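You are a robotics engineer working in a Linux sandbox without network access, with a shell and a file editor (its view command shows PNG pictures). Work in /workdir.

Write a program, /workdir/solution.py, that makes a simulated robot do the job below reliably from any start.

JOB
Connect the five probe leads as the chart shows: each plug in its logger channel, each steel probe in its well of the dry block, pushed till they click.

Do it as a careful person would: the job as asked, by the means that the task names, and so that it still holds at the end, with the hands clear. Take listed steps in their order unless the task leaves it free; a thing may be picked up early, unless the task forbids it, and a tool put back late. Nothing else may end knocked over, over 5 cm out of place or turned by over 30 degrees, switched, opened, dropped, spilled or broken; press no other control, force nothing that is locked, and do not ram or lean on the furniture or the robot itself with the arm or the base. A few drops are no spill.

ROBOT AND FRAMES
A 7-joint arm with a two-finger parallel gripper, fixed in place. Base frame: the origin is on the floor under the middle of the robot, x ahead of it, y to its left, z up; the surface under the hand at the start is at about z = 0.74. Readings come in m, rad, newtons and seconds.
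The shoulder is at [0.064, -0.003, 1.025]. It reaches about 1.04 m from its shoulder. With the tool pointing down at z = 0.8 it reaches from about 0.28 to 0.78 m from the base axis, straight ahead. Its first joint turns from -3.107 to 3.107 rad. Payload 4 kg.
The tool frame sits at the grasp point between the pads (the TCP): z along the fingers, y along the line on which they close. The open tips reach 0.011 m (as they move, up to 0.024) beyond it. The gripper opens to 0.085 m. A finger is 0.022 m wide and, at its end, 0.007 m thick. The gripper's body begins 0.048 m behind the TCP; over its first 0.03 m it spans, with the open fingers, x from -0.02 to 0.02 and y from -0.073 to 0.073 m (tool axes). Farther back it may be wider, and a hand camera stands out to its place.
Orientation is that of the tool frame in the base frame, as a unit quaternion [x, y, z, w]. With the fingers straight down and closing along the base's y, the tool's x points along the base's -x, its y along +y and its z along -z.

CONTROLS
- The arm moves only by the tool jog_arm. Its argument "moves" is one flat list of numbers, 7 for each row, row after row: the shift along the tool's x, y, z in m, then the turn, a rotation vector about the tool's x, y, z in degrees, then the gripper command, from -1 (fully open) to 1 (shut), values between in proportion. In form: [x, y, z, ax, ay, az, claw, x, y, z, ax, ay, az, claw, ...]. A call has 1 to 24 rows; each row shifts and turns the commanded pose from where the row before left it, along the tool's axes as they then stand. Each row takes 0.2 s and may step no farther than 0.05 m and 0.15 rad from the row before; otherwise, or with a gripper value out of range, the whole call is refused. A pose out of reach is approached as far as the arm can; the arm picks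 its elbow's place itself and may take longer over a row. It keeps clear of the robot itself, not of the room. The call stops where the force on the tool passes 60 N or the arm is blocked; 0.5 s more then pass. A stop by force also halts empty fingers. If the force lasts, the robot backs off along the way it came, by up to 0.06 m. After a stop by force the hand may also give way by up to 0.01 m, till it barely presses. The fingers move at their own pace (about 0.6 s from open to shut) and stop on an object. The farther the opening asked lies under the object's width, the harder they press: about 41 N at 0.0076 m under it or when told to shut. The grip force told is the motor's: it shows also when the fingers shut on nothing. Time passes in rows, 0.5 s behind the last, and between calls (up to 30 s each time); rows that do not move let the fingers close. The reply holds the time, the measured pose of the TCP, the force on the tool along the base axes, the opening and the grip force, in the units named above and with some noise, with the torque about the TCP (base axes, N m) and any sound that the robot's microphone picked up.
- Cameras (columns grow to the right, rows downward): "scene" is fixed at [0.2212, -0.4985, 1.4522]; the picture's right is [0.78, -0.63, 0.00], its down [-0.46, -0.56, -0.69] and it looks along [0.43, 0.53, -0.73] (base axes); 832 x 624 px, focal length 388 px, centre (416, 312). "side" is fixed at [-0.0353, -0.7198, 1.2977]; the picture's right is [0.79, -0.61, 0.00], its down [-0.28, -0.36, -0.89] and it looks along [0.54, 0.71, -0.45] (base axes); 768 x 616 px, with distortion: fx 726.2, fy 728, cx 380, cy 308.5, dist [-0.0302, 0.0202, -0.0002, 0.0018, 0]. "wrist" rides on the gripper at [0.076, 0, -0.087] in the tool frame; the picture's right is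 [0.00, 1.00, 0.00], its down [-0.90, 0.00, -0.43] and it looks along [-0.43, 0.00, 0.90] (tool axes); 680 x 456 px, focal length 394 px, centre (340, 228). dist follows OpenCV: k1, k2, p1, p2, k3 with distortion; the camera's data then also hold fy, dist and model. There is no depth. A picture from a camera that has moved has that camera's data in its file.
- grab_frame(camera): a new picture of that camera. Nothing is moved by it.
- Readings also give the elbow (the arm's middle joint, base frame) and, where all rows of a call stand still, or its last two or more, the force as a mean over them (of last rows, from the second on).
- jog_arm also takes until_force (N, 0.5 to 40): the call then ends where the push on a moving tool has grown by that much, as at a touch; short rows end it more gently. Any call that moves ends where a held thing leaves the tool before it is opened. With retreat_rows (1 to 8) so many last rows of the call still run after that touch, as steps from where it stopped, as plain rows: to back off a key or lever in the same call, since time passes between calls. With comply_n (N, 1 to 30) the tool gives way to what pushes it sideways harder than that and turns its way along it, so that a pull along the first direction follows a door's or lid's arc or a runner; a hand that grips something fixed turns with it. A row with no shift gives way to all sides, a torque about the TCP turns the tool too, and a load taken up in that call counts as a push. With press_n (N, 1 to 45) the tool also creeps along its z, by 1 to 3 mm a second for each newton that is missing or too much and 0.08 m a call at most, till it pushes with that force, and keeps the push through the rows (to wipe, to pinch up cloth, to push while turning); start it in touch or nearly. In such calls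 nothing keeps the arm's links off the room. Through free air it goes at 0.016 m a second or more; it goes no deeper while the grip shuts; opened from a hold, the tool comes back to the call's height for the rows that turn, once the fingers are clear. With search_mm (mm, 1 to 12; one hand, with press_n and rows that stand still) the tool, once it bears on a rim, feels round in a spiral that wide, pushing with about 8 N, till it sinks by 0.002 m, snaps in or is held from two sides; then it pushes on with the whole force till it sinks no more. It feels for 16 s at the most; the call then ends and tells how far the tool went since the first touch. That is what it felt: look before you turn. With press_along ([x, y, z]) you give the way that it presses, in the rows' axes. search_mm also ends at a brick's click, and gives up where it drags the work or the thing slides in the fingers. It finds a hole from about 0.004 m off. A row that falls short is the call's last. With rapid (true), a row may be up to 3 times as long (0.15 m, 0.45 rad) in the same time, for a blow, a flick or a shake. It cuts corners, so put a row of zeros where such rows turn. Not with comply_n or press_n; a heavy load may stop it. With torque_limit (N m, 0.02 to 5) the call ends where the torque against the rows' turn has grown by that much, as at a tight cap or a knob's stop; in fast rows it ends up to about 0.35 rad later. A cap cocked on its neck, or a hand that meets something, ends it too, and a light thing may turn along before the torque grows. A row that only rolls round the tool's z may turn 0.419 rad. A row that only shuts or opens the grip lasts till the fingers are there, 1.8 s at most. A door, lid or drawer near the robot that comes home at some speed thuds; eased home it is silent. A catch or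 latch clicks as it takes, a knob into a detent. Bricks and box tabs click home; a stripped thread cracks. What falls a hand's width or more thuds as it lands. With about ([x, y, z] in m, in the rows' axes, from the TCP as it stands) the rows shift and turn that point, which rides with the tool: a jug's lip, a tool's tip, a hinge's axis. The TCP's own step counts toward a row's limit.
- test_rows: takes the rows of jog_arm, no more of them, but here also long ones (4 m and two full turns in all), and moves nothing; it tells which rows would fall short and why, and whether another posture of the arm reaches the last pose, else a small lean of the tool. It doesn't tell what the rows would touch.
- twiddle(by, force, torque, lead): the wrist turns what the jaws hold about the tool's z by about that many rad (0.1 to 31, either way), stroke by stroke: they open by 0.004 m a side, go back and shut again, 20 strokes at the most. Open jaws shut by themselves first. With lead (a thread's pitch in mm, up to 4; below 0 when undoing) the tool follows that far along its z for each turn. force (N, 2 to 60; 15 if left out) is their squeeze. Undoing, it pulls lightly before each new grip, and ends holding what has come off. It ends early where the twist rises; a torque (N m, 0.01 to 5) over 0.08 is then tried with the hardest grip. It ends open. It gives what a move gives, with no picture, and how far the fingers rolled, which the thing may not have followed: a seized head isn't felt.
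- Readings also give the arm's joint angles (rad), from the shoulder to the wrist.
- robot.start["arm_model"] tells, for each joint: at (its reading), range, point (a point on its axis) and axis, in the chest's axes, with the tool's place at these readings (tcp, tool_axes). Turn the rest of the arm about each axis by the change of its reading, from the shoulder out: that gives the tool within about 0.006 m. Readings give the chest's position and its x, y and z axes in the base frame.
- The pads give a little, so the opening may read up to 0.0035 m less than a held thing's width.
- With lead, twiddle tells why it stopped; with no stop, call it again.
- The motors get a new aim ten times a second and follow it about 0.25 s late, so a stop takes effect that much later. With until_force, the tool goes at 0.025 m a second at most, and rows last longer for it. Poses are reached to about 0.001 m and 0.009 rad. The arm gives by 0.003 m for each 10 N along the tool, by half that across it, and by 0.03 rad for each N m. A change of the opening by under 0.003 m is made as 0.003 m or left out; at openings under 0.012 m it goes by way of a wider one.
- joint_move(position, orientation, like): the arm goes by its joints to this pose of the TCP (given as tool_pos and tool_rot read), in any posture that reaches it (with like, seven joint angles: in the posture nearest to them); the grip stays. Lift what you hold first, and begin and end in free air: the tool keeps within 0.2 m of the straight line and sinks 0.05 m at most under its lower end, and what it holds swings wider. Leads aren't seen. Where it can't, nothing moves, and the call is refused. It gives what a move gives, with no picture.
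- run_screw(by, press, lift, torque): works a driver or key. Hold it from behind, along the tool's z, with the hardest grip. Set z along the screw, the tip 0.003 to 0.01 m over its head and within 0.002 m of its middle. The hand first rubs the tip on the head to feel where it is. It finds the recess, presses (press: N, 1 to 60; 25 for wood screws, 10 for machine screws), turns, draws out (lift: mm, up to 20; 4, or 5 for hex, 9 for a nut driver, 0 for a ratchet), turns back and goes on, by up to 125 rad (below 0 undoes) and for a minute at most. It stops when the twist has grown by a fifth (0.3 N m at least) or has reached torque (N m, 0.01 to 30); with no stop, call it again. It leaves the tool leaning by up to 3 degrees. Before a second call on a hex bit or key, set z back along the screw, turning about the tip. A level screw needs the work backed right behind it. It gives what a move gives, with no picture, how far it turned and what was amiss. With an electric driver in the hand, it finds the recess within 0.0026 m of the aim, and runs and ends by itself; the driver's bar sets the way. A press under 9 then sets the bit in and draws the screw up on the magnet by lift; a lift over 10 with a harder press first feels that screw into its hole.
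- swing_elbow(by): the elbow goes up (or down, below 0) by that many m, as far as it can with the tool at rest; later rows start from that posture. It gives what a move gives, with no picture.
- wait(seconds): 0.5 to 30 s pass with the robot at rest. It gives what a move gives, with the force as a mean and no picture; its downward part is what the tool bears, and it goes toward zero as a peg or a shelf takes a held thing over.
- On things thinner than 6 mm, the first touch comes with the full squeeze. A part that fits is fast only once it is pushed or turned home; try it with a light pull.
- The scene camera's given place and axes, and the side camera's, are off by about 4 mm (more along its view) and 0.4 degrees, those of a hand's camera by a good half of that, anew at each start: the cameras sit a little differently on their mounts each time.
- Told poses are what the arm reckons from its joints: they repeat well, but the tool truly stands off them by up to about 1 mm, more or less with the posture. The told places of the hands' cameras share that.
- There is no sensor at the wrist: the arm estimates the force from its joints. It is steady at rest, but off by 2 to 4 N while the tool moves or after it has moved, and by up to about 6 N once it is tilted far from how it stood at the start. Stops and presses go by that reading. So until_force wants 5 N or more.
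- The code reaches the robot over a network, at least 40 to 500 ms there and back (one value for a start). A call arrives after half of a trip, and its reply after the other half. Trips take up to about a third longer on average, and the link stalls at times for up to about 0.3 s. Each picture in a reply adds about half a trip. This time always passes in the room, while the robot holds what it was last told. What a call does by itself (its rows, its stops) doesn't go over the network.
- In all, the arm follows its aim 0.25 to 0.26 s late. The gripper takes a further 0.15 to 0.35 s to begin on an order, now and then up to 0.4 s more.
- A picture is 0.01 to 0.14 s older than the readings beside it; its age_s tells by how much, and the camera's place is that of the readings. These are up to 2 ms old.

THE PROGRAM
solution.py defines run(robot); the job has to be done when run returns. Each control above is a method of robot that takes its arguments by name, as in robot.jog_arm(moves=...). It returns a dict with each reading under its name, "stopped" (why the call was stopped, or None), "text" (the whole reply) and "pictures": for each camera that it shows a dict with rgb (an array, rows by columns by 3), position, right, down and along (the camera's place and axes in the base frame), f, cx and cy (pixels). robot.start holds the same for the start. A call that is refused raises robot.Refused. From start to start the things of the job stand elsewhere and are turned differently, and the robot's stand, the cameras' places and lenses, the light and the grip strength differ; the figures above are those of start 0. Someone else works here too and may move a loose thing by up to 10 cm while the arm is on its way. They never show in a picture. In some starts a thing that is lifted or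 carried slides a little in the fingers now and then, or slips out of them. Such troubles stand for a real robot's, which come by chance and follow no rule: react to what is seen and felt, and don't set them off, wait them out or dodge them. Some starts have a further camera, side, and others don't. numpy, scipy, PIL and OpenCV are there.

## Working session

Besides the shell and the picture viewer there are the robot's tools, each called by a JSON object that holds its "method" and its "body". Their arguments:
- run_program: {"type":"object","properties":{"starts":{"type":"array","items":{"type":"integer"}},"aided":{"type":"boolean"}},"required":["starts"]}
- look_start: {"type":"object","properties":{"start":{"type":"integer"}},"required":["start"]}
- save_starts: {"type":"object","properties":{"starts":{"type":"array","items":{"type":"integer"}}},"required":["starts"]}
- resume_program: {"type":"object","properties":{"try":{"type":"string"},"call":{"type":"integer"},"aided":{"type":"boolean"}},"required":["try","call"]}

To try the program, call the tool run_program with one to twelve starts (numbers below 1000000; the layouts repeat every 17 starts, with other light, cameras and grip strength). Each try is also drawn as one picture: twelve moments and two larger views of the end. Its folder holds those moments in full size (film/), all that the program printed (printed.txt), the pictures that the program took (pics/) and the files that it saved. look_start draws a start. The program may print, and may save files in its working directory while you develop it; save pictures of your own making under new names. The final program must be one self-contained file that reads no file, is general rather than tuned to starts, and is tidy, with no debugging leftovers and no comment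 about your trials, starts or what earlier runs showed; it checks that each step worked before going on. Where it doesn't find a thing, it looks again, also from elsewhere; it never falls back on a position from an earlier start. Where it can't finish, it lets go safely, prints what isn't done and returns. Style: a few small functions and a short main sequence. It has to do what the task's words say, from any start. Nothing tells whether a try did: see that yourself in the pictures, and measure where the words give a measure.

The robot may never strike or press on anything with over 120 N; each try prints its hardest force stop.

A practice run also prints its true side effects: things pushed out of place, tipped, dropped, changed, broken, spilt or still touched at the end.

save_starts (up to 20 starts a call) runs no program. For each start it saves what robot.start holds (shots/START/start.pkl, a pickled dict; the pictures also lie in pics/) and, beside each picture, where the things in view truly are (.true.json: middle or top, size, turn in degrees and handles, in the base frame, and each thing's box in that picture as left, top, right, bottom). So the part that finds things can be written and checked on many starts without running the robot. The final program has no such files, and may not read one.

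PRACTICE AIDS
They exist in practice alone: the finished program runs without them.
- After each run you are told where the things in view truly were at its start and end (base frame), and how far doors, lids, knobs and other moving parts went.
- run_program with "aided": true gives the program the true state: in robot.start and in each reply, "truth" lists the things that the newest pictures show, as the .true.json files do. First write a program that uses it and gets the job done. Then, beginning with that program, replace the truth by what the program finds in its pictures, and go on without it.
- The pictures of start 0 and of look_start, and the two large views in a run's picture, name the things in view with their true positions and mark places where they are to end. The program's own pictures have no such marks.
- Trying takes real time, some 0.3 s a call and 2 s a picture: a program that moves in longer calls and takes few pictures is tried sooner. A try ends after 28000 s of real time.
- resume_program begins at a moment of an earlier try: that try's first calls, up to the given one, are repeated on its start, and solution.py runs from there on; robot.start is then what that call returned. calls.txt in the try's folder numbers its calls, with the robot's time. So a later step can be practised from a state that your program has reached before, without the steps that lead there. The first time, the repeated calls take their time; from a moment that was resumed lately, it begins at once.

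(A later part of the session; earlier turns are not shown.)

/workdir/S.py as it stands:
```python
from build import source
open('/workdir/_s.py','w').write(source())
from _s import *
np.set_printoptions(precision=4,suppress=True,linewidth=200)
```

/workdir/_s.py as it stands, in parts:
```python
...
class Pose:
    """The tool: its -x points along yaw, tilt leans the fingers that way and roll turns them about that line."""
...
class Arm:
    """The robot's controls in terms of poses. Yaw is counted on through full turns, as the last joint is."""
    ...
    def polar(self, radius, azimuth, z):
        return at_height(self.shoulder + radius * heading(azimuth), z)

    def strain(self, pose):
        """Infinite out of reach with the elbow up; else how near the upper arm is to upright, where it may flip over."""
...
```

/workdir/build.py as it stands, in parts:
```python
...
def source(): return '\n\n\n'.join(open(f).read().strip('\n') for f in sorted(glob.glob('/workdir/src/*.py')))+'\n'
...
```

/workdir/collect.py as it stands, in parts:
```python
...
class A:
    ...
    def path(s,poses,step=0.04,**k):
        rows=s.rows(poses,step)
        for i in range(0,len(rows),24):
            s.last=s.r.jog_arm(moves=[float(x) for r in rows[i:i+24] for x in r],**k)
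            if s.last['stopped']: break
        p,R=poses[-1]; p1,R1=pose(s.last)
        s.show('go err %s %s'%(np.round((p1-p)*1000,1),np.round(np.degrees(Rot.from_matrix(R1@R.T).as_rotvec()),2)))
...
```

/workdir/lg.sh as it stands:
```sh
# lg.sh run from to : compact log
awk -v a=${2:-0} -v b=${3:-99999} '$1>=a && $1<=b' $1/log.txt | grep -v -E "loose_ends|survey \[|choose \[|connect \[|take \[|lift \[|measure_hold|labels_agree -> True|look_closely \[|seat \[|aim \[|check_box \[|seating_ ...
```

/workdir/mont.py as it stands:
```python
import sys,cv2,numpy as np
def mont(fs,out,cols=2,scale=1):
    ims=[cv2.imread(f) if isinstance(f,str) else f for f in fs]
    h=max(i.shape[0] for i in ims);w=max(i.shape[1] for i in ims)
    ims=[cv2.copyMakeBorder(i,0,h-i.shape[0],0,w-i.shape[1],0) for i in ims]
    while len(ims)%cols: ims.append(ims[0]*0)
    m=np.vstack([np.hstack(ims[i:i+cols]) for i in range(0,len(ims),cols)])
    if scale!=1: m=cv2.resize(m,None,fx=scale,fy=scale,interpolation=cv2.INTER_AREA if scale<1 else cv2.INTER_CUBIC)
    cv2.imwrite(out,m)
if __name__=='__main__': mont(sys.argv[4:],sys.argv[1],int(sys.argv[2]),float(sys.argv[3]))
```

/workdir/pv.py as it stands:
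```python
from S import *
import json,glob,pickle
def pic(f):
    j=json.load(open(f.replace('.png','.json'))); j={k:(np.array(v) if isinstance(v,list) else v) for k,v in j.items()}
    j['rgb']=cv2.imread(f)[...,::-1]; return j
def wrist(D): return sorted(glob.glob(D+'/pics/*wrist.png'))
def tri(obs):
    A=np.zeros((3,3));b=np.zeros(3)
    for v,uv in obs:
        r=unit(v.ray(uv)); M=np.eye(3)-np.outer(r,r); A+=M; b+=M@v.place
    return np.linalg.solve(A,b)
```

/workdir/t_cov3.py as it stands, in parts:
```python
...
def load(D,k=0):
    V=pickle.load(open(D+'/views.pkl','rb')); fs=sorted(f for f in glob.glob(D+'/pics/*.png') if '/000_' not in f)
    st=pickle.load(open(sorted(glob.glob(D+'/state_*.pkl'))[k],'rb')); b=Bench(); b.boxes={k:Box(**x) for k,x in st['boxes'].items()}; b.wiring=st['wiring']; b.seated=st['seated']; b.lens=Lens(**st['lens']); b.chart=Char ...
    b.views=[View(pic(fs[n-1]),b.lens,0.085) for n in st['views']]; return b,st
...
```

```bash
cd /workdir; cat src/j_seat.py; cat mkres.py; ls exp; cat build.py; cat ed.py
```

```text
# ---------------------------------------------------------------- pushing an end home

def aim(arm, bench, hold):
    """The socket's place as the camera sees it from the aiming pose."""
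    box, index = bench.boxes[hold.kind], bench.wiring[hold.colour, hold.kind]
    filled = [bench.wiring[key] for key in bench.seated if key[1] == hold.kind]
    start, views = arm.pose, []
    for side in (0, 0.01, -0.01):
        if side:
            arm.fly(start.shifted(side * left_of(box.yaw) - 0.015 * heading(box.yaw)))
        views.append(arm.view(bench.lens))
        seen = [sighting for sighting in sightings(views, box, 0.004) if sighting[1] not in filled]
        if labels_agree(views[-1], box) and (len(seen) > 1 or index in [number for _, number, _ in seen]):
            return box.socket(index) + np.median([view.on_level(pixel, SOCKET_Z) - box.socket(number)
                                                  for view, number, pixel in seen], axis=0)
    raise Mishap(f"the socket for the {hold.colour} {hold.kind} does not show where it was")


def home_pose(arm, bench, hold, socket):
    """The tool's pose at which the held end is home, the hand leaning as little as keeps it off both boxes."""
    box, neighbour, hand = bench.boxes[hold.kind], bench.boxes[OTHER[hold.kind]], hand_points(GRIP_OPENING)
    tip, yaw = socket + PIN_LENGTH[hold.kind] * heading(box.yaw), nearest_turn(box.yaw, arm.pose.yaw)
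    for tilt in hold.tilt + np.arange(0, 0.061, 0.01):
        poses = [hold.pose_for(tip, yaw, tilt, roll) for roll in np.linspace(-0.5, 0.5, 21)]
        home = max(poses, key=lambda pose: min(neighbour.distance(pose.from_tool(hand)).min(), 0.012) - 0.005 * abs(pose.roll))
        if tilt < 0.55 and box.distance(home.from_tool(hand)).min() > 0.0005:
            return home
    raise Mishap(f"the {hold.colour} {hold.kind} has slid too far in the fingers")


def line_up(arm, bench, hold, socket):
    """From in front of the socket: the home pose for the socket and for the end as the camera now sees them."""
    yaw, view = bench.boxes[hold.kind].yaw, arm.view(bench.lens)
    pixel = find_hole(view, socket, yaw, 0.0025)
    if pixel is not None:
        socket = view.place + view.ray(pixel) * ((socket - view.place) @ heading(yaw)) / (view.ray(pixel) @ heading(yaw))
    return home_pose(arm, bench, measure_hold(view, hold), socket)


def depth_short(arm, home):
    return (home.place - arm.pose.place) @ heading(home.yaw)


def enter(arm, home, length):
    """Brings the pin gently into the socket; False if something stops it before its tip is in."""
    way, inside = heading(home.yaw), min(length / 2, 0.011)
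    if not arm.go(home.shifted(-(length + 0.006) * way), step=0.005, until_force=9):
        return False
    arm.settle(home.shifted(-(length + 0.005) * way))
    return arm.go(home.shifted((inside - length) * way), step=0.002, until_force=6) or length - depth_short(arm, home) > inside - 0.003


def shove(arm, home, length, at_rest=0):
    """A step along the socket that also gives way to any force across it and keeps the tool straight, lest the pin bind."""
    way, axes, force = heading(home.yaw), arm.pose.axes, arm.force - at_rest
    shift = length * way + 0.0003 * (force - (force @ way) * way)
    arm.jog([[*shift @ axes, *0.6 * Rotation.from_matrix(axes.T @ home.axes).as_rotvec(degrees=True)], np.zeros(6)])


def twist(arm, bench, hold, home, force):
    """Presses on with that force while rolling the hand to and fro about the pin, on the side away from the other box."""
    way = heading(home.yaw) @ arm.pose.axes
    side = np.sign((bench.boxes[OTHER[hold.kind]].middle - home.place) @ left_of(home.yaw))
    strokes = (1, 1, -1, -1) * 4 if abs(home.roll) < 0.33 else (1, -1) * 8
    arm.jog([[0, 0, 0, *8 * side * stroke * way] for stroke in (*strokes, 0)],
            about=hold.point(0, 0).tolist(), press_n=force, press_along=way.tolist())


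def push_home(arm, bench, hold, home):
    """Pushes till the catch is heard, then lets the push off; False if it stays silent.

    The boxes stand loose, so an end that takes more than a safe push is twisted in, which needs less.
    """
    way, snaps, at_rest = heading(home.yaw), arm.snaps, arm.force
    force, twisting = SAFE_PUSH[hold.kind][bench.wiring[hold.colour, hold.kind]], False
    for _ in range(30):
        short = depth_short(arm, home)
        if arm.snaps > snaps or short < -0.006 or force > 28:
            break
        twisting |= -arm.force @ way > force - 1
        if twisting:
            twist(arm, bench, hold, home, force)
            force += 3 * int(short - depth_short(arm, home) < 0.0025)
        else:
            shove(arm, home, 0.003, at_rest)
    for _ in range(2):
        shove(arm, home, (arm.force - at_rest) @ way / 2500, at_rest)
    return arm.snaps > snaps


def push_from_farther_back(arm, bench, hold, home):
    """Takes a new grip on an end that is nearly home, in case it has crept back in the fingers, and pushes again."""
    if depth_short(arm, home) > 0.001:
        return False
    arm.open_to(GRIP_OPENING)
    arm.go(arm.pose.shifted(-0.007 * heading(home.yaw)), step=0.004)
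    arm.open_to(0)
    return push_home(arm, bench, hold, home)


def draw_out(arm, home, length):
    """Draws the pin back out of the socket, unless that takes a pull that would move the box."""
    way = heading(home.yaw)
    for _ in range(30):
        if depth_short(arm, home) > length + 0.003:
            return True
        if arm.force @ way > 19:
            break
        shove(arm, home, -0.003)
    shove(arm, home, arm.force @ way / 2500)
    return False


def let_go(arm):
    """Opens the fingers on a seated end and draws them off it."""
    arm.open_to(GRIP_OPENING)
    back = arm.pose.shifted(-0.003 * heading(arm.pose.yaw))
    clear = back.shifted(-0.025 * back.axes[:, 2] - 0.002 * heading(back.yaw))
    arm.fly(back, clear, clear.shifted(0.08 * UP - 0.004 * heading(back.yaw)), step=0.025)


def seat(arm, bench, hold):
    """From the aiming pose: pushes the held end into its socket and lets go. One that sticks part way is left there."""
    check_held(arm)
    socket, length = aim(arm, bench, hold), PIN_LENGTH[hold.kind]
    home = home_pose(arm, bench, hold, socket)
    ready = home.shifted(-(length + 0.014) * heading(home.yaw))
    arm.fly(ready.at_height(arm.pose.place[2]), ready.shifted(0.075 * UP))
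    if not arm.go(ready, step=0.01, until_force=9):
        raise Mishap("something is in the way in front of the socket")
    for left, up in ((0, 0), (1.4, -0.8), (-1.4, -0.8), (0, 1.7), (0, -3), (2.8, 0.5), (-2.8, 0.5), (0, 3.7)):
        check_held(arm)
        home = line_up(arm, bench, hold, socket).shifted((left * left_of(home.yaw) + up * UP) / 1000)
        entered = enter(arm, home, length)
        clicked = entered and (push_home(arm, bench, hold, home) or push_from_farther_back(arm, bench, hold, home))
        if clicked or not draw_out(arm, home, length):
            bench.seated[hold.colour, hold.kind] = clicked
            return let_go(arm)
        arm.go(ready, step=0.004)
        if entered:
            break
    bench.suspects.add((hold.colour, hold.kind))
    raise Mishap(f"the {hold.colour} {hold.kind} did not click into its socket")


def seating_gap(bench, view, colour, kind):
    """How far the barrel stands off its socket; None if no barrel shows there."""
    yaw, mask = bench.boxes[kind].yaw, blur(barrel_mask(view, colour), 1.2)

    def middle(gap):
        return bench.socket(colour, kind) - (gap + BARREL_LENGTH / 2) * heading(yaw)

    def fit(gap):
        rear = End(colour, middle(gap) + 0.003 * UP, yaw).patch(0.001, 0.007, ahead=-BARREL_LENGTH / 2)
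        light = np.log(view.warp(view.rgb, rear).max(axis=2) + 10)
        return outline_contrast(view, mask, middle(gap), yaw) + 0.4 * (light[9:].mean() - light[:6].mean())

    gap = max(np.arange(-0.003, PIN_LENGTH[kind], 0.0005), key=fit)
    return gap if outline_contrast(view, mask, middle(gap), yaw) > 0.35 else None


def press_again(arm, bench, colour, kind, gap):
    """Takes an end that stands off its socket by the gap and pushes it home."""
    bench.presses[colour, kind] += 1
    grip = Pose(np.zeros(3), 0, GRIP_TILT)
    hold = Hold(colour, kind, np.array([0, 0, 0.02]) + GRIP_BEHIND * heading(0) @ grip.axes, GRIP_TILT)
    home = arm.wound(home_pose(arm, bench, hold, bench.socket(colour, kind)))
    grip = home.shifted(-gap * heading(home.yaw))
    arm.open_to(GRIP_OPENING)
    arm.travel(grip.shifted(-0.1 * grip.axes[:, 2]))
    if arm.go(grip, step=0.01, until_force=7):
        arm.open_to(0)
        bench.seated[colour, kind] |= push_home(arm, bench, hold, home)
    let_go(arm)


def cable_in_front(bench, view, colour, kind):
    """How many square millimetres of the connected leads' cables show close in front of that socket."""
    yaw = bench.boxes[kind].yaw
    points = grid(bench.socket(colour, kind) - 0.027 * heading(yaw), left_of(yaw), heading(yaw), 0.014, 0.018, 0.001)
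    return sum((view.warp(view.mask(other), points) > 0.6).sum() for other in COLOURS if not bench.loose(other))


def comb(arm, bench, colour, kind):
    """With shut fingers, draws away any cable that hangs in front of that socket, where it would be pinched."""
    bench.suspects.discard((colour, kind))
    bench.combings[colour, kind] += 1
    box, hand = bench.boxes[kind], hand_points(0)
    poses = [Pose(at_height(bench.socket(colour, kind) - 0.02 * heading(box.yaw), TABLE + 0.04), box.yaw, 0.2, roll)
             for roll in np.linspace(-0.4, 0.4, 9)]
    pose = arm.wound(max(poses, key=lambda p: min(bench.boxes[OTHER[kind]].distance(p.from_tool(hand)).min(), 0.012) - 0.005 * abs(p.roll)))
    arm.open_to(0)
    arm.travel(pose.shifted(0.12 * UP))
    arm.go(pose, step=0.01, until_force=8)
    arm.go(arm.pose.shifted(-0.07 * heading(box.yaw)), step=0.01, until_force=7)
    arm.fly(arm.pose.shifted(0.12 * UP))
    arm.open_to(GRIP_OPENING)


def inspect(arm, bench, kind):
    """Looks at a box's sockets. An end that stands off is pushed again, and one that has come out is struck off."""
    view = check_box(arm, bench, kind)
    for colour in COLOURS:
        if kind in bench.loose(colour):
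            if (colour, kind) in bench.suspects or cable_in_front(bench, view, colour, kind) > 25 * 3 ** bench.combings[colour, kind]:
                comb(arm, bench, colour, kind)
            continue
        gap = seating_gap(bench, view, colour, kind)
        if gap is None and find_hole(view, bench.socket(colour, kind), bench.boxes[kind].yaw, 0.002) is not None:
            del bench.seated[colour, kind]
        elif ((gap or 0) > 0.004 or not bench.seated[colour, kind]) and bench.presses[colour, kind] < 2:
            press_again(arm, bench, colour, kind, max(gap or 0, 0))
# mkres.py RUN statecall exp.py : solution.py = src + dbg + restore() + exp (exp defines main(arm, bench))
import sys,glob,pickle,base64,os
from build import source
D=sys.argv[1]; f=[x for x in sorted(glob.glob(D+'/state_*')) if int(x[-8:-4])<=int(sys.argv[2])][-1]
st=pickle.load(open(f,'rb'))
if os.path.exists(D+'/lens2.pkl'): st['lens']=pickle.load(open(D+'/lens2.pkl','rb'))
s=source()+'\n\n'+open('dbg.py').read()+f'''
ST=pickle.loads(base64.b64decode({base64.b64encode(pickle.dumps(st))!r}))
def restore(robot):
    arm=Arm.__new__(Arm); arm.robot,arm.reading,arm.snaps,arm.shoulder=robot,robot.start,0,ST['shoulder']
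    arm.claw=1.0 if robot.start['opening']<0.018 else 1-2*robot.start['opening']/0.085
    b=Bench(); b.lens=Lens(**ST['lens']); b.boxes={{k:Box(**v) for k,v in ST['boxes'].items()}}; b.chart=Chart(**ST['chart'])
    b.wiring,b.edge,b.seated,b.misses=ST['wiring'],ST['edge'],ST['seated'],ST['misses']
    return arm,b
def _run(robot): main(*restore(robot))
'''+open(sys.argv[3]).read()
open('solution.py','w').write(s); print(f,st['seated'])
e1.py
e2.py
e3.py
e4.py
setdown.py
snag.py
twist.py
twist2.py
import glob,sys
def source(): return '\n\n\n'.join(open(f).read().strip('\n') for f in sorted(glob.glob('/workdir/src/*.py')))+'\n'
if __name__=='__main__':
    s=source()
    for f in sys.argv[1:]: s+='\n\n'+open(f).read()
    open('/workdir/solution.py','w').write(s)
def edit(p,*pairs):
    p='/workdir/src/'+p; s=open(p).read()
    for a,b in pairs:
        if isinstance(a,tuple):
            i=s.index(a[0]); j=s.index(a[1],i) if a[1] else len(s); s=s[:i]+b+s[j:]
        else:
            assert a in s,(p,a); s=s.replace(a,b)
    open(p,'w').write(s.rstrip()+'\n')
```

```bash
cd /workdir; W=210 bash lg.sh runs/031_start31 30 460 | grep -v -E "long_pin|\. jog_arm.*heard: snap|jog_arm.*rows" | grep -E "OPT|choose|look_closely|lift|set_down|landing|view|!!|take" | cut -c1-200 | head -150
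```

```text
 31 72.4 view 12 P([0.4361 0.2609 1.05 ] y0.18 t-0.00 r0.00) q3,7 -0.48 2.559
 33 75.1 view 13 P([ 0.4226 -0.0505 1.0512] y-0.57 t0.00 r0.00) q3,7 -0.202 2.681
 35 78.1 view 14 P([ 0.4578 -0.3728 1.0503] y-1.17 t0.00 r-0.00) q3,7 0.077 2.756
 37 80.5 view 15 P([ 0.6324 -0.4022 1.05 ] y-1.02 t0.18 r0.07) q3,7 0.042 2.735
 37 80.5 OPT red [(3.0, 0, 2586), (0.0, 1, 793)]
 37 80.5 OPT yellow [(0.7, 1, 1206), (5.6, 0, 741)]
 37 80.5 OPT green [(1.3, 1, 2090), (2.4, 1, 1387)]
 37 80.5 OPT blue [(4.4, 0, 1711), (3.7, 0, 1245)]
 37 80.5 OPT white [(0.0, 1, 1805), (0.0, 1, 1562)]
 37 80.5 choose -> [G(E(blue [ 0.4484 -0.2752] y3.45 q1712) P([ 0.4527 -0.2722 0.7664] y-2.83 t0.00 r0.08) direct=False c4.39) [ 0.4591 -0.3135 0.747 ]]
 40 93.2 view 16 P([ 0.4539 -0.2716 0.875 ] y-2.83 t-0.01 r0.08) q3,7 0.391 1.093
 40 93.2 look_closely -> G(E(blue [ 0.4478 -0.2758] y3.42 q1980) P([ 0.4521 -0.273 0.7664] y-2.86 t0.00 r0.08) direct=False c3.64)
 43 100.5 take -> G(E(blue [ 0.4478 -0.2758] y3.42 q1980) P([ 0.4525 -0.2727 0.7665] y-2.87 t0.00 r0.08) direct=False c3.64)
 45 102.3 view 17 P([ 0.4531 -0.2733 0.7971] y-2.87 t0.00 r0.08) q3,7 0.335 1.094
 47 104.2 view 18 P([ 0.4518 -0.2728 0.8268] y-2.87 t0.00 r0.08) q3,7 0.372 1.087
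 49 106.4 view 19 P([ 0.453 -0.2729 0.8663] y-2.87 t0.00 r0.08) q3,7 0.394 1.059
 49 106.4 lift -> H(blue plug [-0.0203 0. 0.0197] t0.004)
 49 106.4 set_down [ G(E(blue [ 0.4478 -0.2758] y3.42 q1980) P([ 0.4525 -0.2727 0.7665] y-2.87 t0.00 r0.08) direct=False c3.64) [ 0.4591 -0.3135 0.747 ]]
 49 106.4 landing_spot -> [ 0.4631 -0.134 0.74 ]
 52 121.0 set_down -> [ 0.4631 -0.134 0.74 ]
 55 127.3 view 20 P([ 0.4527 -0.1247 1.0098] y-0.72 t-0.00 r0.00) q3,7 0.143 2.784
 55 127.3 OPT blue [(3.0, 0, 908), (3.0, 0, 829)]
 55 127.3 choose -> [G(E(blue [ 0.4597 -0.1369] y2.88 q909) P([ 0.4641 -0.1397 0.7664] y-6.55 t0.00 r0.08) direct=False c3.00) [ 0.4588 -0.3131 0.747 ]]
 60 140.7 view 21 P([ 0.4635 -0.1405 0.8752] y-6.55 t-0.00 r0.08) q3,7 1.134 -2.271
 60 140.7 look_closely -> G(E(blue [ 0.4595 -0.1372] y2.89 q1729) P([ 0.4639 -0.14 0.7664] y-6.54 t0.00 r0.08) direct=False c3.00)
 64 149.0 take -> G(E(blue [ 0.4595 -0.1372] y2.89 q1729) P([ 0.4636 -0.1392 0.7665] y-6.54 t-0.00 r0.08) direct=False c3.00)
 66 150.8 view 22 P([ 0.4638 -0.1397 0.7961] y-6.54 t-0.00 r0.08) q3,7 0.995 -2.147
 68 152.8 view 23 P([ 0.4639 -0.1392 0.8269] y-6.54 t-0.01 r0.08) q3,7 1.044 -2.201
 70 155.2 view 24 P([ 0.4632 -0.1391 0.8669] y-6.54 t0.00 r0.09) q3,7 1.114 -2.248
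 70 155.2 lift -> H(blue probe [ 0.0194 -0. 0.0196] t-0.004)
 70 155.2 set_down [ G(E(blue [ 0.4595 -0.1372] y2.89 q1729) P([ 0.4636 -0.1392 0.7665] y-6.54 t-0.00 r0.08) direct=False c3.00) [ 0.4588 -0.3131 0.747 ]]
 70 155.2 landing_spot -> [ 0.4631 -0.134 0.74 ]
 73 164.7 set_down -> [ 0.4631 -0.134 0.74 ]
 76 168.1 view 25 P([ 0.45 -0.1348 1.0099] y-6.20 t-0.00 r0.00) q3,7 1.241 -2.232
 76 168.1 OPT blue [(3.0, 0, 1034), (3.0, 0, 905)]
 76 168.1 choose -> [G(E(blue [ 0.4588 -0.1319] y2.75 q906) P([ 0.4628 -0.1353 0.7664] y-0.39 t0.00 r0.08) direct=False c3.00) [ 0.4588 -0.3139 0.747 ]]
 81 181.5 view 26 P([ 0.4623 -0.1343 0.8761] y-0.39 t-0.00 r0.08) q3,7 -0.541 2.859
 81 181.5 look_closely -> G(E(blue [ 0.459 -0.1314] y2.75 q1804) P([ 0.4631 -0.1348 0.7664] y-0.39 t0.00 r0.08) direct=False c3.00)
 85 189.8 take -> G(E(blue [ 0.459 -0.1314] y2.75 q1804) P([ 0.4632 -0.1352 0.7666] y-0.39 t-0.00 r0.09) direct=False c3.00)
 87 191.6 view 27 P([ 0.4634 -0.1347 0.7976] y-0.39 t-0.00 r0.09) q3,7 -0.525 2.738
 89 193.5 view 28 P([ 0.4631 -0.1349 0.826 ] y-0.39 t-0.00 r0.09) q3,7 -0.569 2.763
 91 195.8 view 29 P([ 0.4628 -0.1351 0.8665] y-0.39 t0.00 r0.07) q3,7 -0.595 2.8
 91 195.8 lift -> H(blue probe [0.0203 0. 0.0197] t-0.001)
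 91 195.8 set_down [ G(E(blue [ 0.459 -0.1314] y2.75 q1804) P([ 0.4632 -0.1352 0.7666] y-0.39 t-0.00 r0.09) direct=False c3.00) [ 0.4588 -0.3139 0.747 ]]
 91 195.8 landing_spot -> [ 0.4631 -0.134 0.74 ]
 94 205.2 set_down -> [ 0.4631 -0.134 0.74 ]
 97 208.8 view 30 P([ 0.4532 -0.1251 1.0094] y-0.72 t0.00 r-0.00) q3,7 -0.597 2.532
 97 208.8 OPT blue [(3.0, 0, 1034), (3.0, 0, 801)]
 97 208.8 choose -> [G(E(blue [ 0.4604 -0.1309] y2.51 q1035) P([ 0.4635 -0.1351 0.7664] y-0.63 t0.00 r0.08) direct=False c3.00) [ 0.4592 -0.3145 0.747 ]]
 101 213.1 view 31 P([ 0.4628 -0.135 0.8756] y-0.63 t-0.00 r0.08) q3,7 -0.546 2.616
 105 222.1 view 32 P([ 0.4638 -0.1362 0.877 ] y-3.76 t0.01 r-0.08) q3,7 -0.024 -0.178
 105 222.1 look_closely -> G(E(blue [ 0.4602 -0.1309] y2.52 q1671) P([ 0.4633 -0.135 0.7664] y-3.76 t0.00 r-0.08) direct=False c3.00)
 109 230.5 take -> G(E(blue [ 0.4602 -0.1309] y2.52 q1671) P([ 0.4639 -0.1355 0.7657] y-3.76 t0.00 r-0.08) direct=False c3.00)
 111 232.3 view 33 P([ 0.4637 -0.1358 0.7965] y-3.76 t0.00 r-0.08) q3,7 -0.038 -0.14
 113 234.2 view 34 P([ 0.4636 -0.1357 0.8254] y-3.76 t0.00 r-0.08) q3,7 -0.033 -0.148
 115 236.5 view 35 P([ 0.4644 -0.1355 0.8659] y-3.76 t0.00 r-0.08) q3,7 -0.056 -0.18
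 115 236.5 lift -> H(blue plug [-0.0207 -0. 0.0189] t0.004)
 115 236.5 set_down [ G(E(blue [ 0.4602 -0.1309] y2.52 q1671) P([ 0.4639 -0.1355 0.7657] y-3.76 t0.00 r-0.08) direct=False c3.00) [ 0.4592 -0.3145 0.747 ]]
 115 236.5 landing_spot -> [ 0.4631 -0.134 0.74 ]
 118 245.6 set_down -> [ 0.4631 -0.134 0.74 ]
 121 254.1 view 36 P([ 0.4499 -0.1343 1.0114] y-6.20 t0.00 r-0.00) q3,7 0.321 -2.628
 121 254.1 OPT blue [(3.0, 0, 991), (3.0, 0, 882)]
 121 254.1 choose -> [G(E(blue [ 0.4616 -0.1325] y2.59 q882) P([ 0.465 -0.1364 0.7664] y-3.69 t0.00 r-0.08) direct=False c3.00) [ 0.4587 -0.3149 0.747 ]]
 125 261.9 view 37 P([ 0.4646 -0.1368 0.8765] y-3.70 t0.00 r-0.08) q3,7 -0.065 -0.138
 125 261.9 look_closely -> G(E(blue [ 0.4615 -0.1318] y2.59 q1715) P([ 0.465 -0.1358 0.7664] y-3.69 t0.00 r-0.08) direct=False c3.01)
 131 271.8 take -> G(E(blue [ 0.4615 -0.1318] y2.59 q1715) P([ 0.4642 -0.1355 0.7656] y-3.69 t0.00 r-0.08) direct=False c3.01)
 133 273.6 view 38 P([ 0.4651 -0.1354 0.7959] y-3.69 t0.00 r-0.08) q3,7 -0.061 -0.11
 135 275.4 view 39 P([ 0.4638 -0.1357 0.8265] y-3.69 t0.00 r-0.08) q3,7 -0.059 -0.113
 137 277.7 view 40 P([ 0.4644 -0.1351 0.865 ] y-3.69 t0.00 r-0.08) q3,7 -0.056 -0.124
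 137 277.7 lift -> H(blue plug [-0.0192 -0. 0.0187] t0.001)
 137 277.7 set_down [ G(E(blue [ 0.4615 -0.1318] y2.59 q1715) P([ 0.4642 -0.1355 0.7656] y-3.69 t0.00 r-0.08) direct=False c3.01) [ 0.4587 -0.3149 0.747 ]]
 137 277.7 landing_spot -> [ 0.4631 -0.134 0.74 ]
 140 286.9 set_down -> [ 0.4631 -0.134 0.74 ]
 143 294.0 view 41 P([ 0.4497 -0.1347 1.0095] y-6.21 t-0.00 r0.00) q3,7 0.34 -2.625
 143 294.0 OPT blue [(3.0, 0, 1074), (3.0, 0, 896)]
 143 294.0 choose -> [G(E(blue [ 0.4622 -0.1311] y2.56 q896) P([ 0.4655 -0.1352 0.7664] y-0.58 t0.00 r0.08) direct=False c3.00) [ 0.4588 -0.3147 0.747 ]]
 148 306.9 view 42 P([ 0.4661 -0.1357 0.8763] y-0.58 t-0.00 r0.08) q3,7 -0.552 2.658
 148 306.9 look_closely -> G(E(blue [ 0.4627 -0.1305] y2.56 q1820) P([ 0.466 -0.1346 0.7664] y-0.58 t0.00 r0.08) direct=False c3.03)
 151 314.3 take -> G(E(blue [ 0.4627 -0.1305] y2.56 q1820) P([ 0.466 -0.1344 0.7669] y-0.58 t0.00 r0.09) direct=False c3.03)
 153 316.1 view 43 P([ 0.466 -0.1349 0.7977] y-0.58 t0.00 r0.09) q3,7 -0.48 2.581
 155 318.0 view 44 P([ 0.4659 -0.1338 0.8265] y-0.58 t0.00 r0.09) q3,7 -0.499 2.623
 157 320.2 view 45 P([ 0.4659 -0.1342 0.8672] y-0.58 t-0.00 r0.09) q3,7 -0.548 2.655
 157 320.2 lift -> H(blue probe [ 0.0199 -0. 0.0199] t0.001)
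 157 320.2 set_down [ G(E(blue [ 0.4627 -0.1305] y2.56 q1820) P([ 0.466 -0.1344 0.7669] y-0.58 t0.00 r0.09) direct=False c3.03) [ 0.4588 -0.3147 0.747 ]]
 157 320.2 landing_spot -> [ 0.4631 -0.134 0.74 ]
 160 329.9 set_down -> [ 0.4631 -0.134 0.74 ]
 163 333.4 view 46 P([ 0.4532 -0.1251 1.0091] y-0.71 t-0.00 r0.00) q3,7 -0.599 2.538
 163 333.4 OPT blue [(3.0, 0, 982), (3.0, 0, 787)]
 163 333.4 choose -> [G(E(blue [ 0.4639 -0.1311] y2.53 q983) P([ 0.4671 -0.1353 0.7664] y-0.62 t0.00 r0.08) direct=False c3.00) [ 0.4591 -0.3147 0.747 ]]
 167 338.0 view 47 P([ 0.4671 -0.136 0.8759] y-0.62 t0.00 r0.07) q3,7 -0.546 2.609
 171 347.1 view 48 P([ 0.4686 -0.1342 0.8763] y-3.78 t-0.00 r-0.08) q3,7 -0.017 -0.192
 175 356.3 view 49 P([ 0.4652 -0.1344 0.876 ] y-0.62 t-0.01 r0.08) q3,7 -0.524 2.634
 179 365.6 view 50 P([ 0.4676 -0.1357 0.8766] y-3.76 t0.00 r-0.08) q3,7 -0.038 -0.192
 179 365.6 look_closely -> G(E(blue [ 0.4633 -0.1308] y2.52 q1645) P([ 0.4665 -0.1349 0.7664] y-3.76 t0.00 r-0.08) direct=False c3.00)
 182 373.1 take -> G(E(blue [ 0.4633 -0.1308] y2.52 q1645) P([ 0.4668 -0.1342 0.7664] y-3.76 t0.00 r-0.08) direct=False c3.00)
 184 374.9 view 51 P([ 0.4671 -0.1346 0.7966] y-3.76 t0.00 r-0.08) q3,7 -0.037 -0.164
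 186 376.9 view 52 P([ 0.4665 -0.1342 0.8264] y-3.76 t0.00 r-0.08) q3,7 -0.031 -0.173
 188 379.1 view 53 P([ 0.4667 -0.1337 0.8668] y-3.76 t-0.00 r-0.08) q3,7 -0.024 -0.183
 188 379.1 lift -> H(blue plug [-0.0198 0. 0.0194] t0.002)
 188 379.1 set_down [ G(E(blue [ 0.4633 -0.1308] y2.52 q1645) P([ 0.4668 -0.1342 0.7664] y-3.76 t0.00 r-0.08) direct=False c3.00) [ 0.4591 -0.3147 0.747 ]]
 188 379.1 landing_spot -> [ 0.4631 -0.134 0.74 ]
 191 388.3 set_down -> [ 0.4631 -0.134 0.74 ]
 194 396.7 view 54 P([ 0.4495 -0.1346 1.0109] y-6.20 t-0.00 r-0.00) q3,7 0.349 -2.623
 194 396.7 OPT blue [(3.0, 0, 993), (3.0, 0, 819)]
 194 396.7 choose -> [G(E(blue [ 0.4618 -0.1329] y2.56 q819) P([ 0.4651 -0.1369 0.7664] y-0.58 t0.00 r0.08) direct=False c3.00) [ 0.4586 -0.3148 0.747 ]]
 199 409.6 view 55 P([ 0.4651 -0.1357 0.877 ] y-0.58 t-0.00 r0.08) q3,7 -0.511 2.69
 199 409.6 look_closely -> G(E(blue [ 0.4623 -0.1322] y2.54 q1953) P([ 0.4655 -0.1363 0.7664] y-0.60 t0.00 r0.08) direct=False c3.02)
 203 417.9 take -> G(E(blue [ 0.4623 -0.1322] y2.54 q1953) P([ 0.4656 -0.1368 0.7667] y-0.61 t-0.00 r0.07) direct=False c3.02)
 205 419.7 view 56 P([ 0.4654 -0.1365 0.7972] y-0.61 t-0.00 r0.07) q3,7 -0.426 2.587
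 207 421.6 view 57 P([ 0.4658 -0.1372 0.8261] y-0.61 t-0.00 r0.07) q3,7 -0.464 2.608
 209 423.9 view 58 P([ 0.4649 -0.1372 0.8668] y-0.61 t-0.00 r0.07) q3,7 -0.511 2.639
 209 423.9 lift -> H(blue probe [0.0203 0. 0.0198] t-0.002)
 209 423.9 set_down [ G(E(blue [ 0.4623 -0.1322] y2.54 q1953) P([ 0.4656 -0.1368 0.7667] y-0.61 t-0.00 r0.07) direct=False c3.02) [ 0.4586 -0.3148 0.747 ]]
 209 423.9 landing_spot -> [ 0.4631 -0.134 0.74 ]
 212 433.1 set_down -> [ 0.4631 -0.134 0.74 ]
 215 436.5 view 59 P([ 0.4528 -0.1251 1.0099] y-0.72 t-0.00 r0.01) q3,7 -0.56 2.555
 215 436.5 OPT blue [(3.0, 0, 1027), (3.0, 0, 808)]
 215 436.5 choose -> [G(E(blue [ 0.4616 -0.1303] y2.52 q1028) P([ 0.4647 -0.1345 0.7664] y-0.62 t0.00 r0.08) direct=False c3.00) [ 0.4589 -0.3146 0.747 ]]
 219 440.9 view 60 P([ 0.4634 -0.1348 0.8763] y-0.62 t-0.00 r0.08) q3,7 -0.517 2.642
 219 440.9 look_closely -> G(E(blue [ 0.4616 -0.1301] y2.52 q1869) P([ 0.4647 -0.1342 0.7664] y-0.62 t0.00 r0.08) direct=False c3.01)
 223 449.3 take -> G(E(blue [ 0.4616 -0.1301] y2.52 q1869) P([ 0.4642 -0.1344 0.7662] y-0.61 t0.01 r0.08) direct=False c3.01)
 225 451.1 view 61 P([ 0.4646 -0.1343 0.796 ] y-0.61 t0.01 r0.08) q3,7 -0.44 2.562
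 227 452.9 view 62 P([ 0.4637 -0.1345 0.8261] y-0.61 t0.01 r0.08) q3,7 -0.483 2.587
 229 455.2 view 63 P([ 0.4642 -0.1347 0.8664] y-0.61 t0.01 r0.08) q3,7 -0.51 2.635
 229 455.2 lift -> H(blue probe [0.0198 0. 0.0192] t0.006)
 229 455.2 set_down [ G(E(blue [ 0.4616 -0.1301] y2.52 q1869) P([ 0.4642 -0.1344 0.7662] y-0.61 t0.01 r0.08) direct=False c3.01) [ 0.4589 -0.3146 0.747 ]]
 229 455.2 landing_spot -> [ 0.4631 -0.134 0.74 ]
 230 457.8 !! set_down the arm did not get through (stopped in row 3: the held thing left the tool; the commanded pose is now the measured one)
 230 457.8 !! connect the arm did not get through (stopped in row 3: the held thing left the tool; the commanded pose is now the measured one)
 235 464.9 view 64 P([0.5232 0.0502 0.9905] y-0.29 t-0.00 r-0.00) q3,7 -0.29 2.63
 238 469.7 view 65 P([ 0.564 -0.1786 0.9903] y-0.74 t-0.00 r0.00) q3,7 -0.126 2.691
 242 476.1 view 66 P([ 0.6333 -0.4015 1.0503] y-1.02 t0.18 r0.08) q3,7 -0.07 2.716
 244 478.7 view 67 P([ 0.4555 -0.372 1.0498] y-1.17 t-0.00 r-0.00) q3,7 -0.028 2.714
 246 481.6 view 68 P([ 0.4234 -0.0514 1.0506] y-0.57 t0.00 r0.00) q3,7 -0.305 2.66
 248 484.3 view 69 P([0.4365 0.2622 1.0503] y0.19 t-0.01 r0.00) q3,7 -0.569 2.527
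 250 486.4 view 70 P([0.6176 0.2954 1.0507] y0.07 t0.00 r-0.00) q3,7 -0.452 2.62
 250 486.4 OPT red [(3.0, 0, 2661), (0.0, 1, 789)]
 250 486.4 OPT yellow [(0.7, 1, 1125), (5.5, 0, 767)]
 250 486.4 OPT green [(1.5, 1, 2172), (2.6, 1, 1338)]
 250 486.4 OPT blue [(3.6, 0, 1177), (4.9, 0, 661)]
 250 486.4 OPT white [(0.0, 1, 1939), (0.0, 1, 1529)]
 250 486.4 choose -> [G(E(blue [ 0.4936 -0.1615] y2.71 q662) P([ 0.483 -0.1583 0.7664] y-0.43 t0.00 r0.08) direct=False c4.88) [ 0.459 -0.3153 0.747 ]]
 253 498.0 view 71 P([ 0.4841 -0.1583 0.8762] y-0.42 t0.00 r0.08) q3,7 -0.564 2.841
 253 498.0 look_closely -> G(E(blue [ 0.4932 -0.161 ] y2.71 q1571) P([ 0.4971 -0.1645 0.7664] y-0.43 t0.00 r0.08) direct=False c3.31)
 256 506.0 take -> G(E(blue [ 0.4932 -0.161 ] y2.71 q1571) P([ 0.4972 -0.1641 0.7665] y-0.44 t0.00 r0.08) direct=False c3.31)
 258 507.7 view 72 P([ 0.4975 -0.1644 0.7965] y-0.44 t0.00 r0.08) q3,7 -0.492 2.768
 260 509.6 view 73 P([ 0.4975 -0.1646 0.8268] y-0.44 t0.00 r0.08) q3,7 -0.525 2.786
 262 511.9 view 74 P([ 0.497 -0.1635 0.8669] y-0.44 t-0.01 r0.08) q3,7 -0.567 2.812
 262 511.9 lift -> H(blue probe [ 0.02 -0. 0.0195] t0.003)
 262 511.9 set_down [ G(E(blue [ 0.4932 -0.161 ] y2.71 q1571) P([ 0.4972 -0.1641 0.7665] y-0.44 t0.00 r0.08) direct=False c3.31) [ 0.459 -0.3153 0.747 ]]
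```

```bash
cd /workdir; python3 - <<'E'
import pickle,glob
st=pickle.load(open(sorted(glob.glob('shots/*/start.pkl'))[0],'rb'))
print(st['arm_model']['range'])
E
cat t_land.py t_cov3.py | head -80
```

```text
[[-3.05433, 3.05433], [-2.19911, 2.19911], [-3.05433, 3.05433], [0.03491, 2.53073], [-3.05433, 3.05433], [-2.04204, 2.04204], [-3.05433, 3.05433]]
import sys,re,glob,pickle,numpy as np
from S import *
np.set_printoptions(precision=3,suppress=True)
for D in sys.argv[1:]:
    fs=sorted(glob.glob(D+'/state_*.pkl'))
    if not fs: continue
    st=pickle.load(open(fs[0],'rb')); b=Bench(); b.boxes={k:Box(**v) for k,v in st['boxes'].items()}; b.edge=st['edge']; b.wiring=st['wiring']
    A=np.array([heading(b.facing),left_of(b.facing)]); o=b.at(0,0)
    print(D,'edge at',[round(float(b.inside_edge(b.at(l,0))),2) for l in(0.3,0,-0.3)],'r',flat_distance(o,st['shoulder']).round(2))
    L=open(D+'/log.txt').read().split('\n'); hold=None
    for i,l in enumerate(L):
        m=re.search(r'lift -> H\((\w+) (\w+)',l)
        if m: hold=m.groups()
        m=re.search(r'landing_spot -> \[(.*)\]',l)
        if m:
            p=np.array(m.group(1).split(),float); s=b.socket(*hold); d=b.socket(hold[0],OTHER[hold[1]])
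            e=None
            for l2 in L[i+1:]:
                if 'landing_spot' in l2: break
                m2=re.search(r'take \[ *G\(E\((\w+) \[(.*?)\] y(\S+)',l2)
                if m2:
                    if m2.group(1)==hold[0]: e=np.r_[np.array(m2.group(2).split(),float),0.74]; y=float(m2.group(3))
                    break
            side=np.sign((d-s)@A[1])*((p-s)@A[1])
            print('  %-6s %-5s spot'%hold,A@(p-o),'edge %.2f span %.2f side %+.2f'%(b.inside_edge(p),flat_distance(p,s),side),'' if e is None else '| rest-spot %s edge %.2f yaw %.1f'%(A@(e-p),b.inside_edge(e),nearest_turn(y-b.facing,0)))
from pv import *
import sys
from mont import mont
def load(D,k=0):
    V=pickle.load(open(D+'/views.pkl','rb')); fs=sorted(f for f in glob.glob(D+'/pics/*.png') if '/000_' not in f)
    st=pickle.load(open(sorted(glob.glob(D+'/state_*.pkl'))[k],'rb')); b=Bench(); b.boxes={k:Box(**x) for k,x in st['boxes'].items()}; b.wiring=st['wiring']; b.seated=st['seated']; b.lens=Lens(**st['lens']); b.chart=Chart(**st['chart']); b.edge=st['edge']
    b.views=[View(pic(fs[n-1]),b.lens,0.085) for n in st['views']]; return b,st
def pair(bench,views,colour,upper):
    shifts = [np.int32(np.round(gap * heading(turn)[:2])) for turn in np.arange(8) * np.pi / 8 for gap in (4, 7, 10)]
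    count = 0
    for view in views:
        own, other = view.mask(colour) * view.clear_of(bench.solids()), np.maximum(view.mask(upper) - view.mask(colour), 0)
        between = np.max([np.minimum(np.roll(own, s, (0, 1)), np.roll(own, -s, (0, 1))) for s in shifts], axis=0)
        count += bench.on_table(view.on_level(np.argwhere(between * other > 0.25)[:, ::-1], TABLE)).sum()
    return count
def top(b):
    P=grid(b.at(0,0.04),-left_of(b.facing),-heading(b.facing),0.62,0.25,0.0016)
    return np.uint8(np.nan_to_num(np.dstack([top_view(b,b.views,lambda v:v.rgb[...,i],P) for i in(2,1,0)])))
if __name__=='__main__':
  ims=[]
  for D in sys.argv[1:]:
    b,st=load(D); C={(a,u):pair(b,b.views,a,u) for a in COLOURS for u in COLOURS if a!=u}
    print(D[-7:],' '.join(f'{u[0]}/{a[0]}:{C[a,u]}-{C[u,a]}' for a,u in C if C[a,u]>3 and C[a,u]>=C[u,a]))
    im=top(b).copy(); cv2.putText(im,D[-7:],(5,25),0,0.7,(0,255,255),2); ims.append(im)
  mont(ims,'v/a.png',2,1.0)
```

```bash
cd /workdir
cat S.py | head -5; python3 - <<'E'
import sys; sys.path.insert(0,'/workdir')
from build import source
exec(source())
class R: pass
arm=Arm.__new__(Arm); arm.shoulder=np.array([0.064,-0.003,1.025])
print('direct grasp feasible (tilt .14): rows radius, cols heading - azimuth (deg)')
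print('     ',*[f'{a:4d}' for a in range(0,181,15)])
for r in np.arange(0.24,0.80,0.03):
    print(f'{r:.2f} ',*[f'{arm.strain(Pose(arm.polar(r,0,0.7663),np.radians(a),0.14)):4.2f}' for a in range(0,181,15)])
E
```

```text
from build import source
open('/workdir/_s.py','w').write(source())
from _s import *
np.set_printoptions(precision=4,suppress=True,linewidth=200)
direct grasp feasible (tilt .14): rows radius, cols heading - azimuth (deg)
         0   15   30   45   60   75   90  105  120  135  150  165  180
0.24   inf  inf  inf  inf  inf  inf  inf 0.00 0.00 0.00 0.00 0.00 0.00
0.27   inf  inf  inf  inf 0.00 0.00 0.00 0.00 0.00 0.00 0.00 0.00 0.00
0.30  0.00 0.00 0.00 0.00 0.00 0.00 0.00 0.00 0.00 0.00 0.00 0.00 0.00
0.33  0.00 0.00 0.00 0.00 0.00 0.00 0.00 0.00 0.00 0.00 0.00 0.00 0.00
0.36  0.00 0.00 0.00 0.00 0.00 0.00 0.00 0.00 0.00 0.00 0.00 0.00 0.00
0.39  0.00 0.00 0.00 0.00 0.00 0.00 0.00 0.00 0.00 0.00 0.00 0.00 0.00
0.42  0.00 0.00 0.00 0.00 0.00 0.00 0.00 0.00 0.00 0.00 0.00 0.00 0.00
0.45  0.00 0.00 0.00 0.00 0.00 0.00 0.00 0.00 0.00 0.00 0.00 0.00 0.00
0.48  0.00 0.00 0.00 0.00 0.00 0.00 0.00 0.00 0.00 0.00 0.00 0.00 0.00
0.51  0.00 0.00 0.00 0.00 0.00 0.00 0.00 0.00 0.00 0.00 0.00 0.00 0.00
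0.54  0.00 0.00 0.00 0.00 0.00 0.00 0.00 0.00 0.00 0.00 0.00 0.00 0.00
0.57  0.00 0.00 0.00 0.00 0.00 0.00 0.00 0.00 0.00 0.00 0.00 0.00 0.00
0.60  0.00 0.00 0.00 0.00 0.00 0.00 0.00 0.00 0.00 0.00 0.00 0.00 0.00
0.63  0.00 0.00 0.00 0.00 0.00 0.00 0.00 0.00 0.00 0.00 0.00 0.00 0.00
0.66  0.00 0.00 0.00 0.00 0.00 0.00 0.00 0.00 0.00 0.00 0.00 0.00 0.00
0.69  0.00 0.00 0.00 0.00 0.00 0.00 0.00 0.00 0.00  inf  inf  inf  inf
0.72  0.00 0.00 0.00 0.00 0.00 0.00  inf  inf  inf  inf  inf  inf  inf
0.75  0.00 0.00 0.00 0.00  inf  inf  inf  inf  inf  inf  inf  inf  inf
0.78   inf  inf  inf  inf  inf  inf  inf  inf  inf  inf  inf  inf  inf
```

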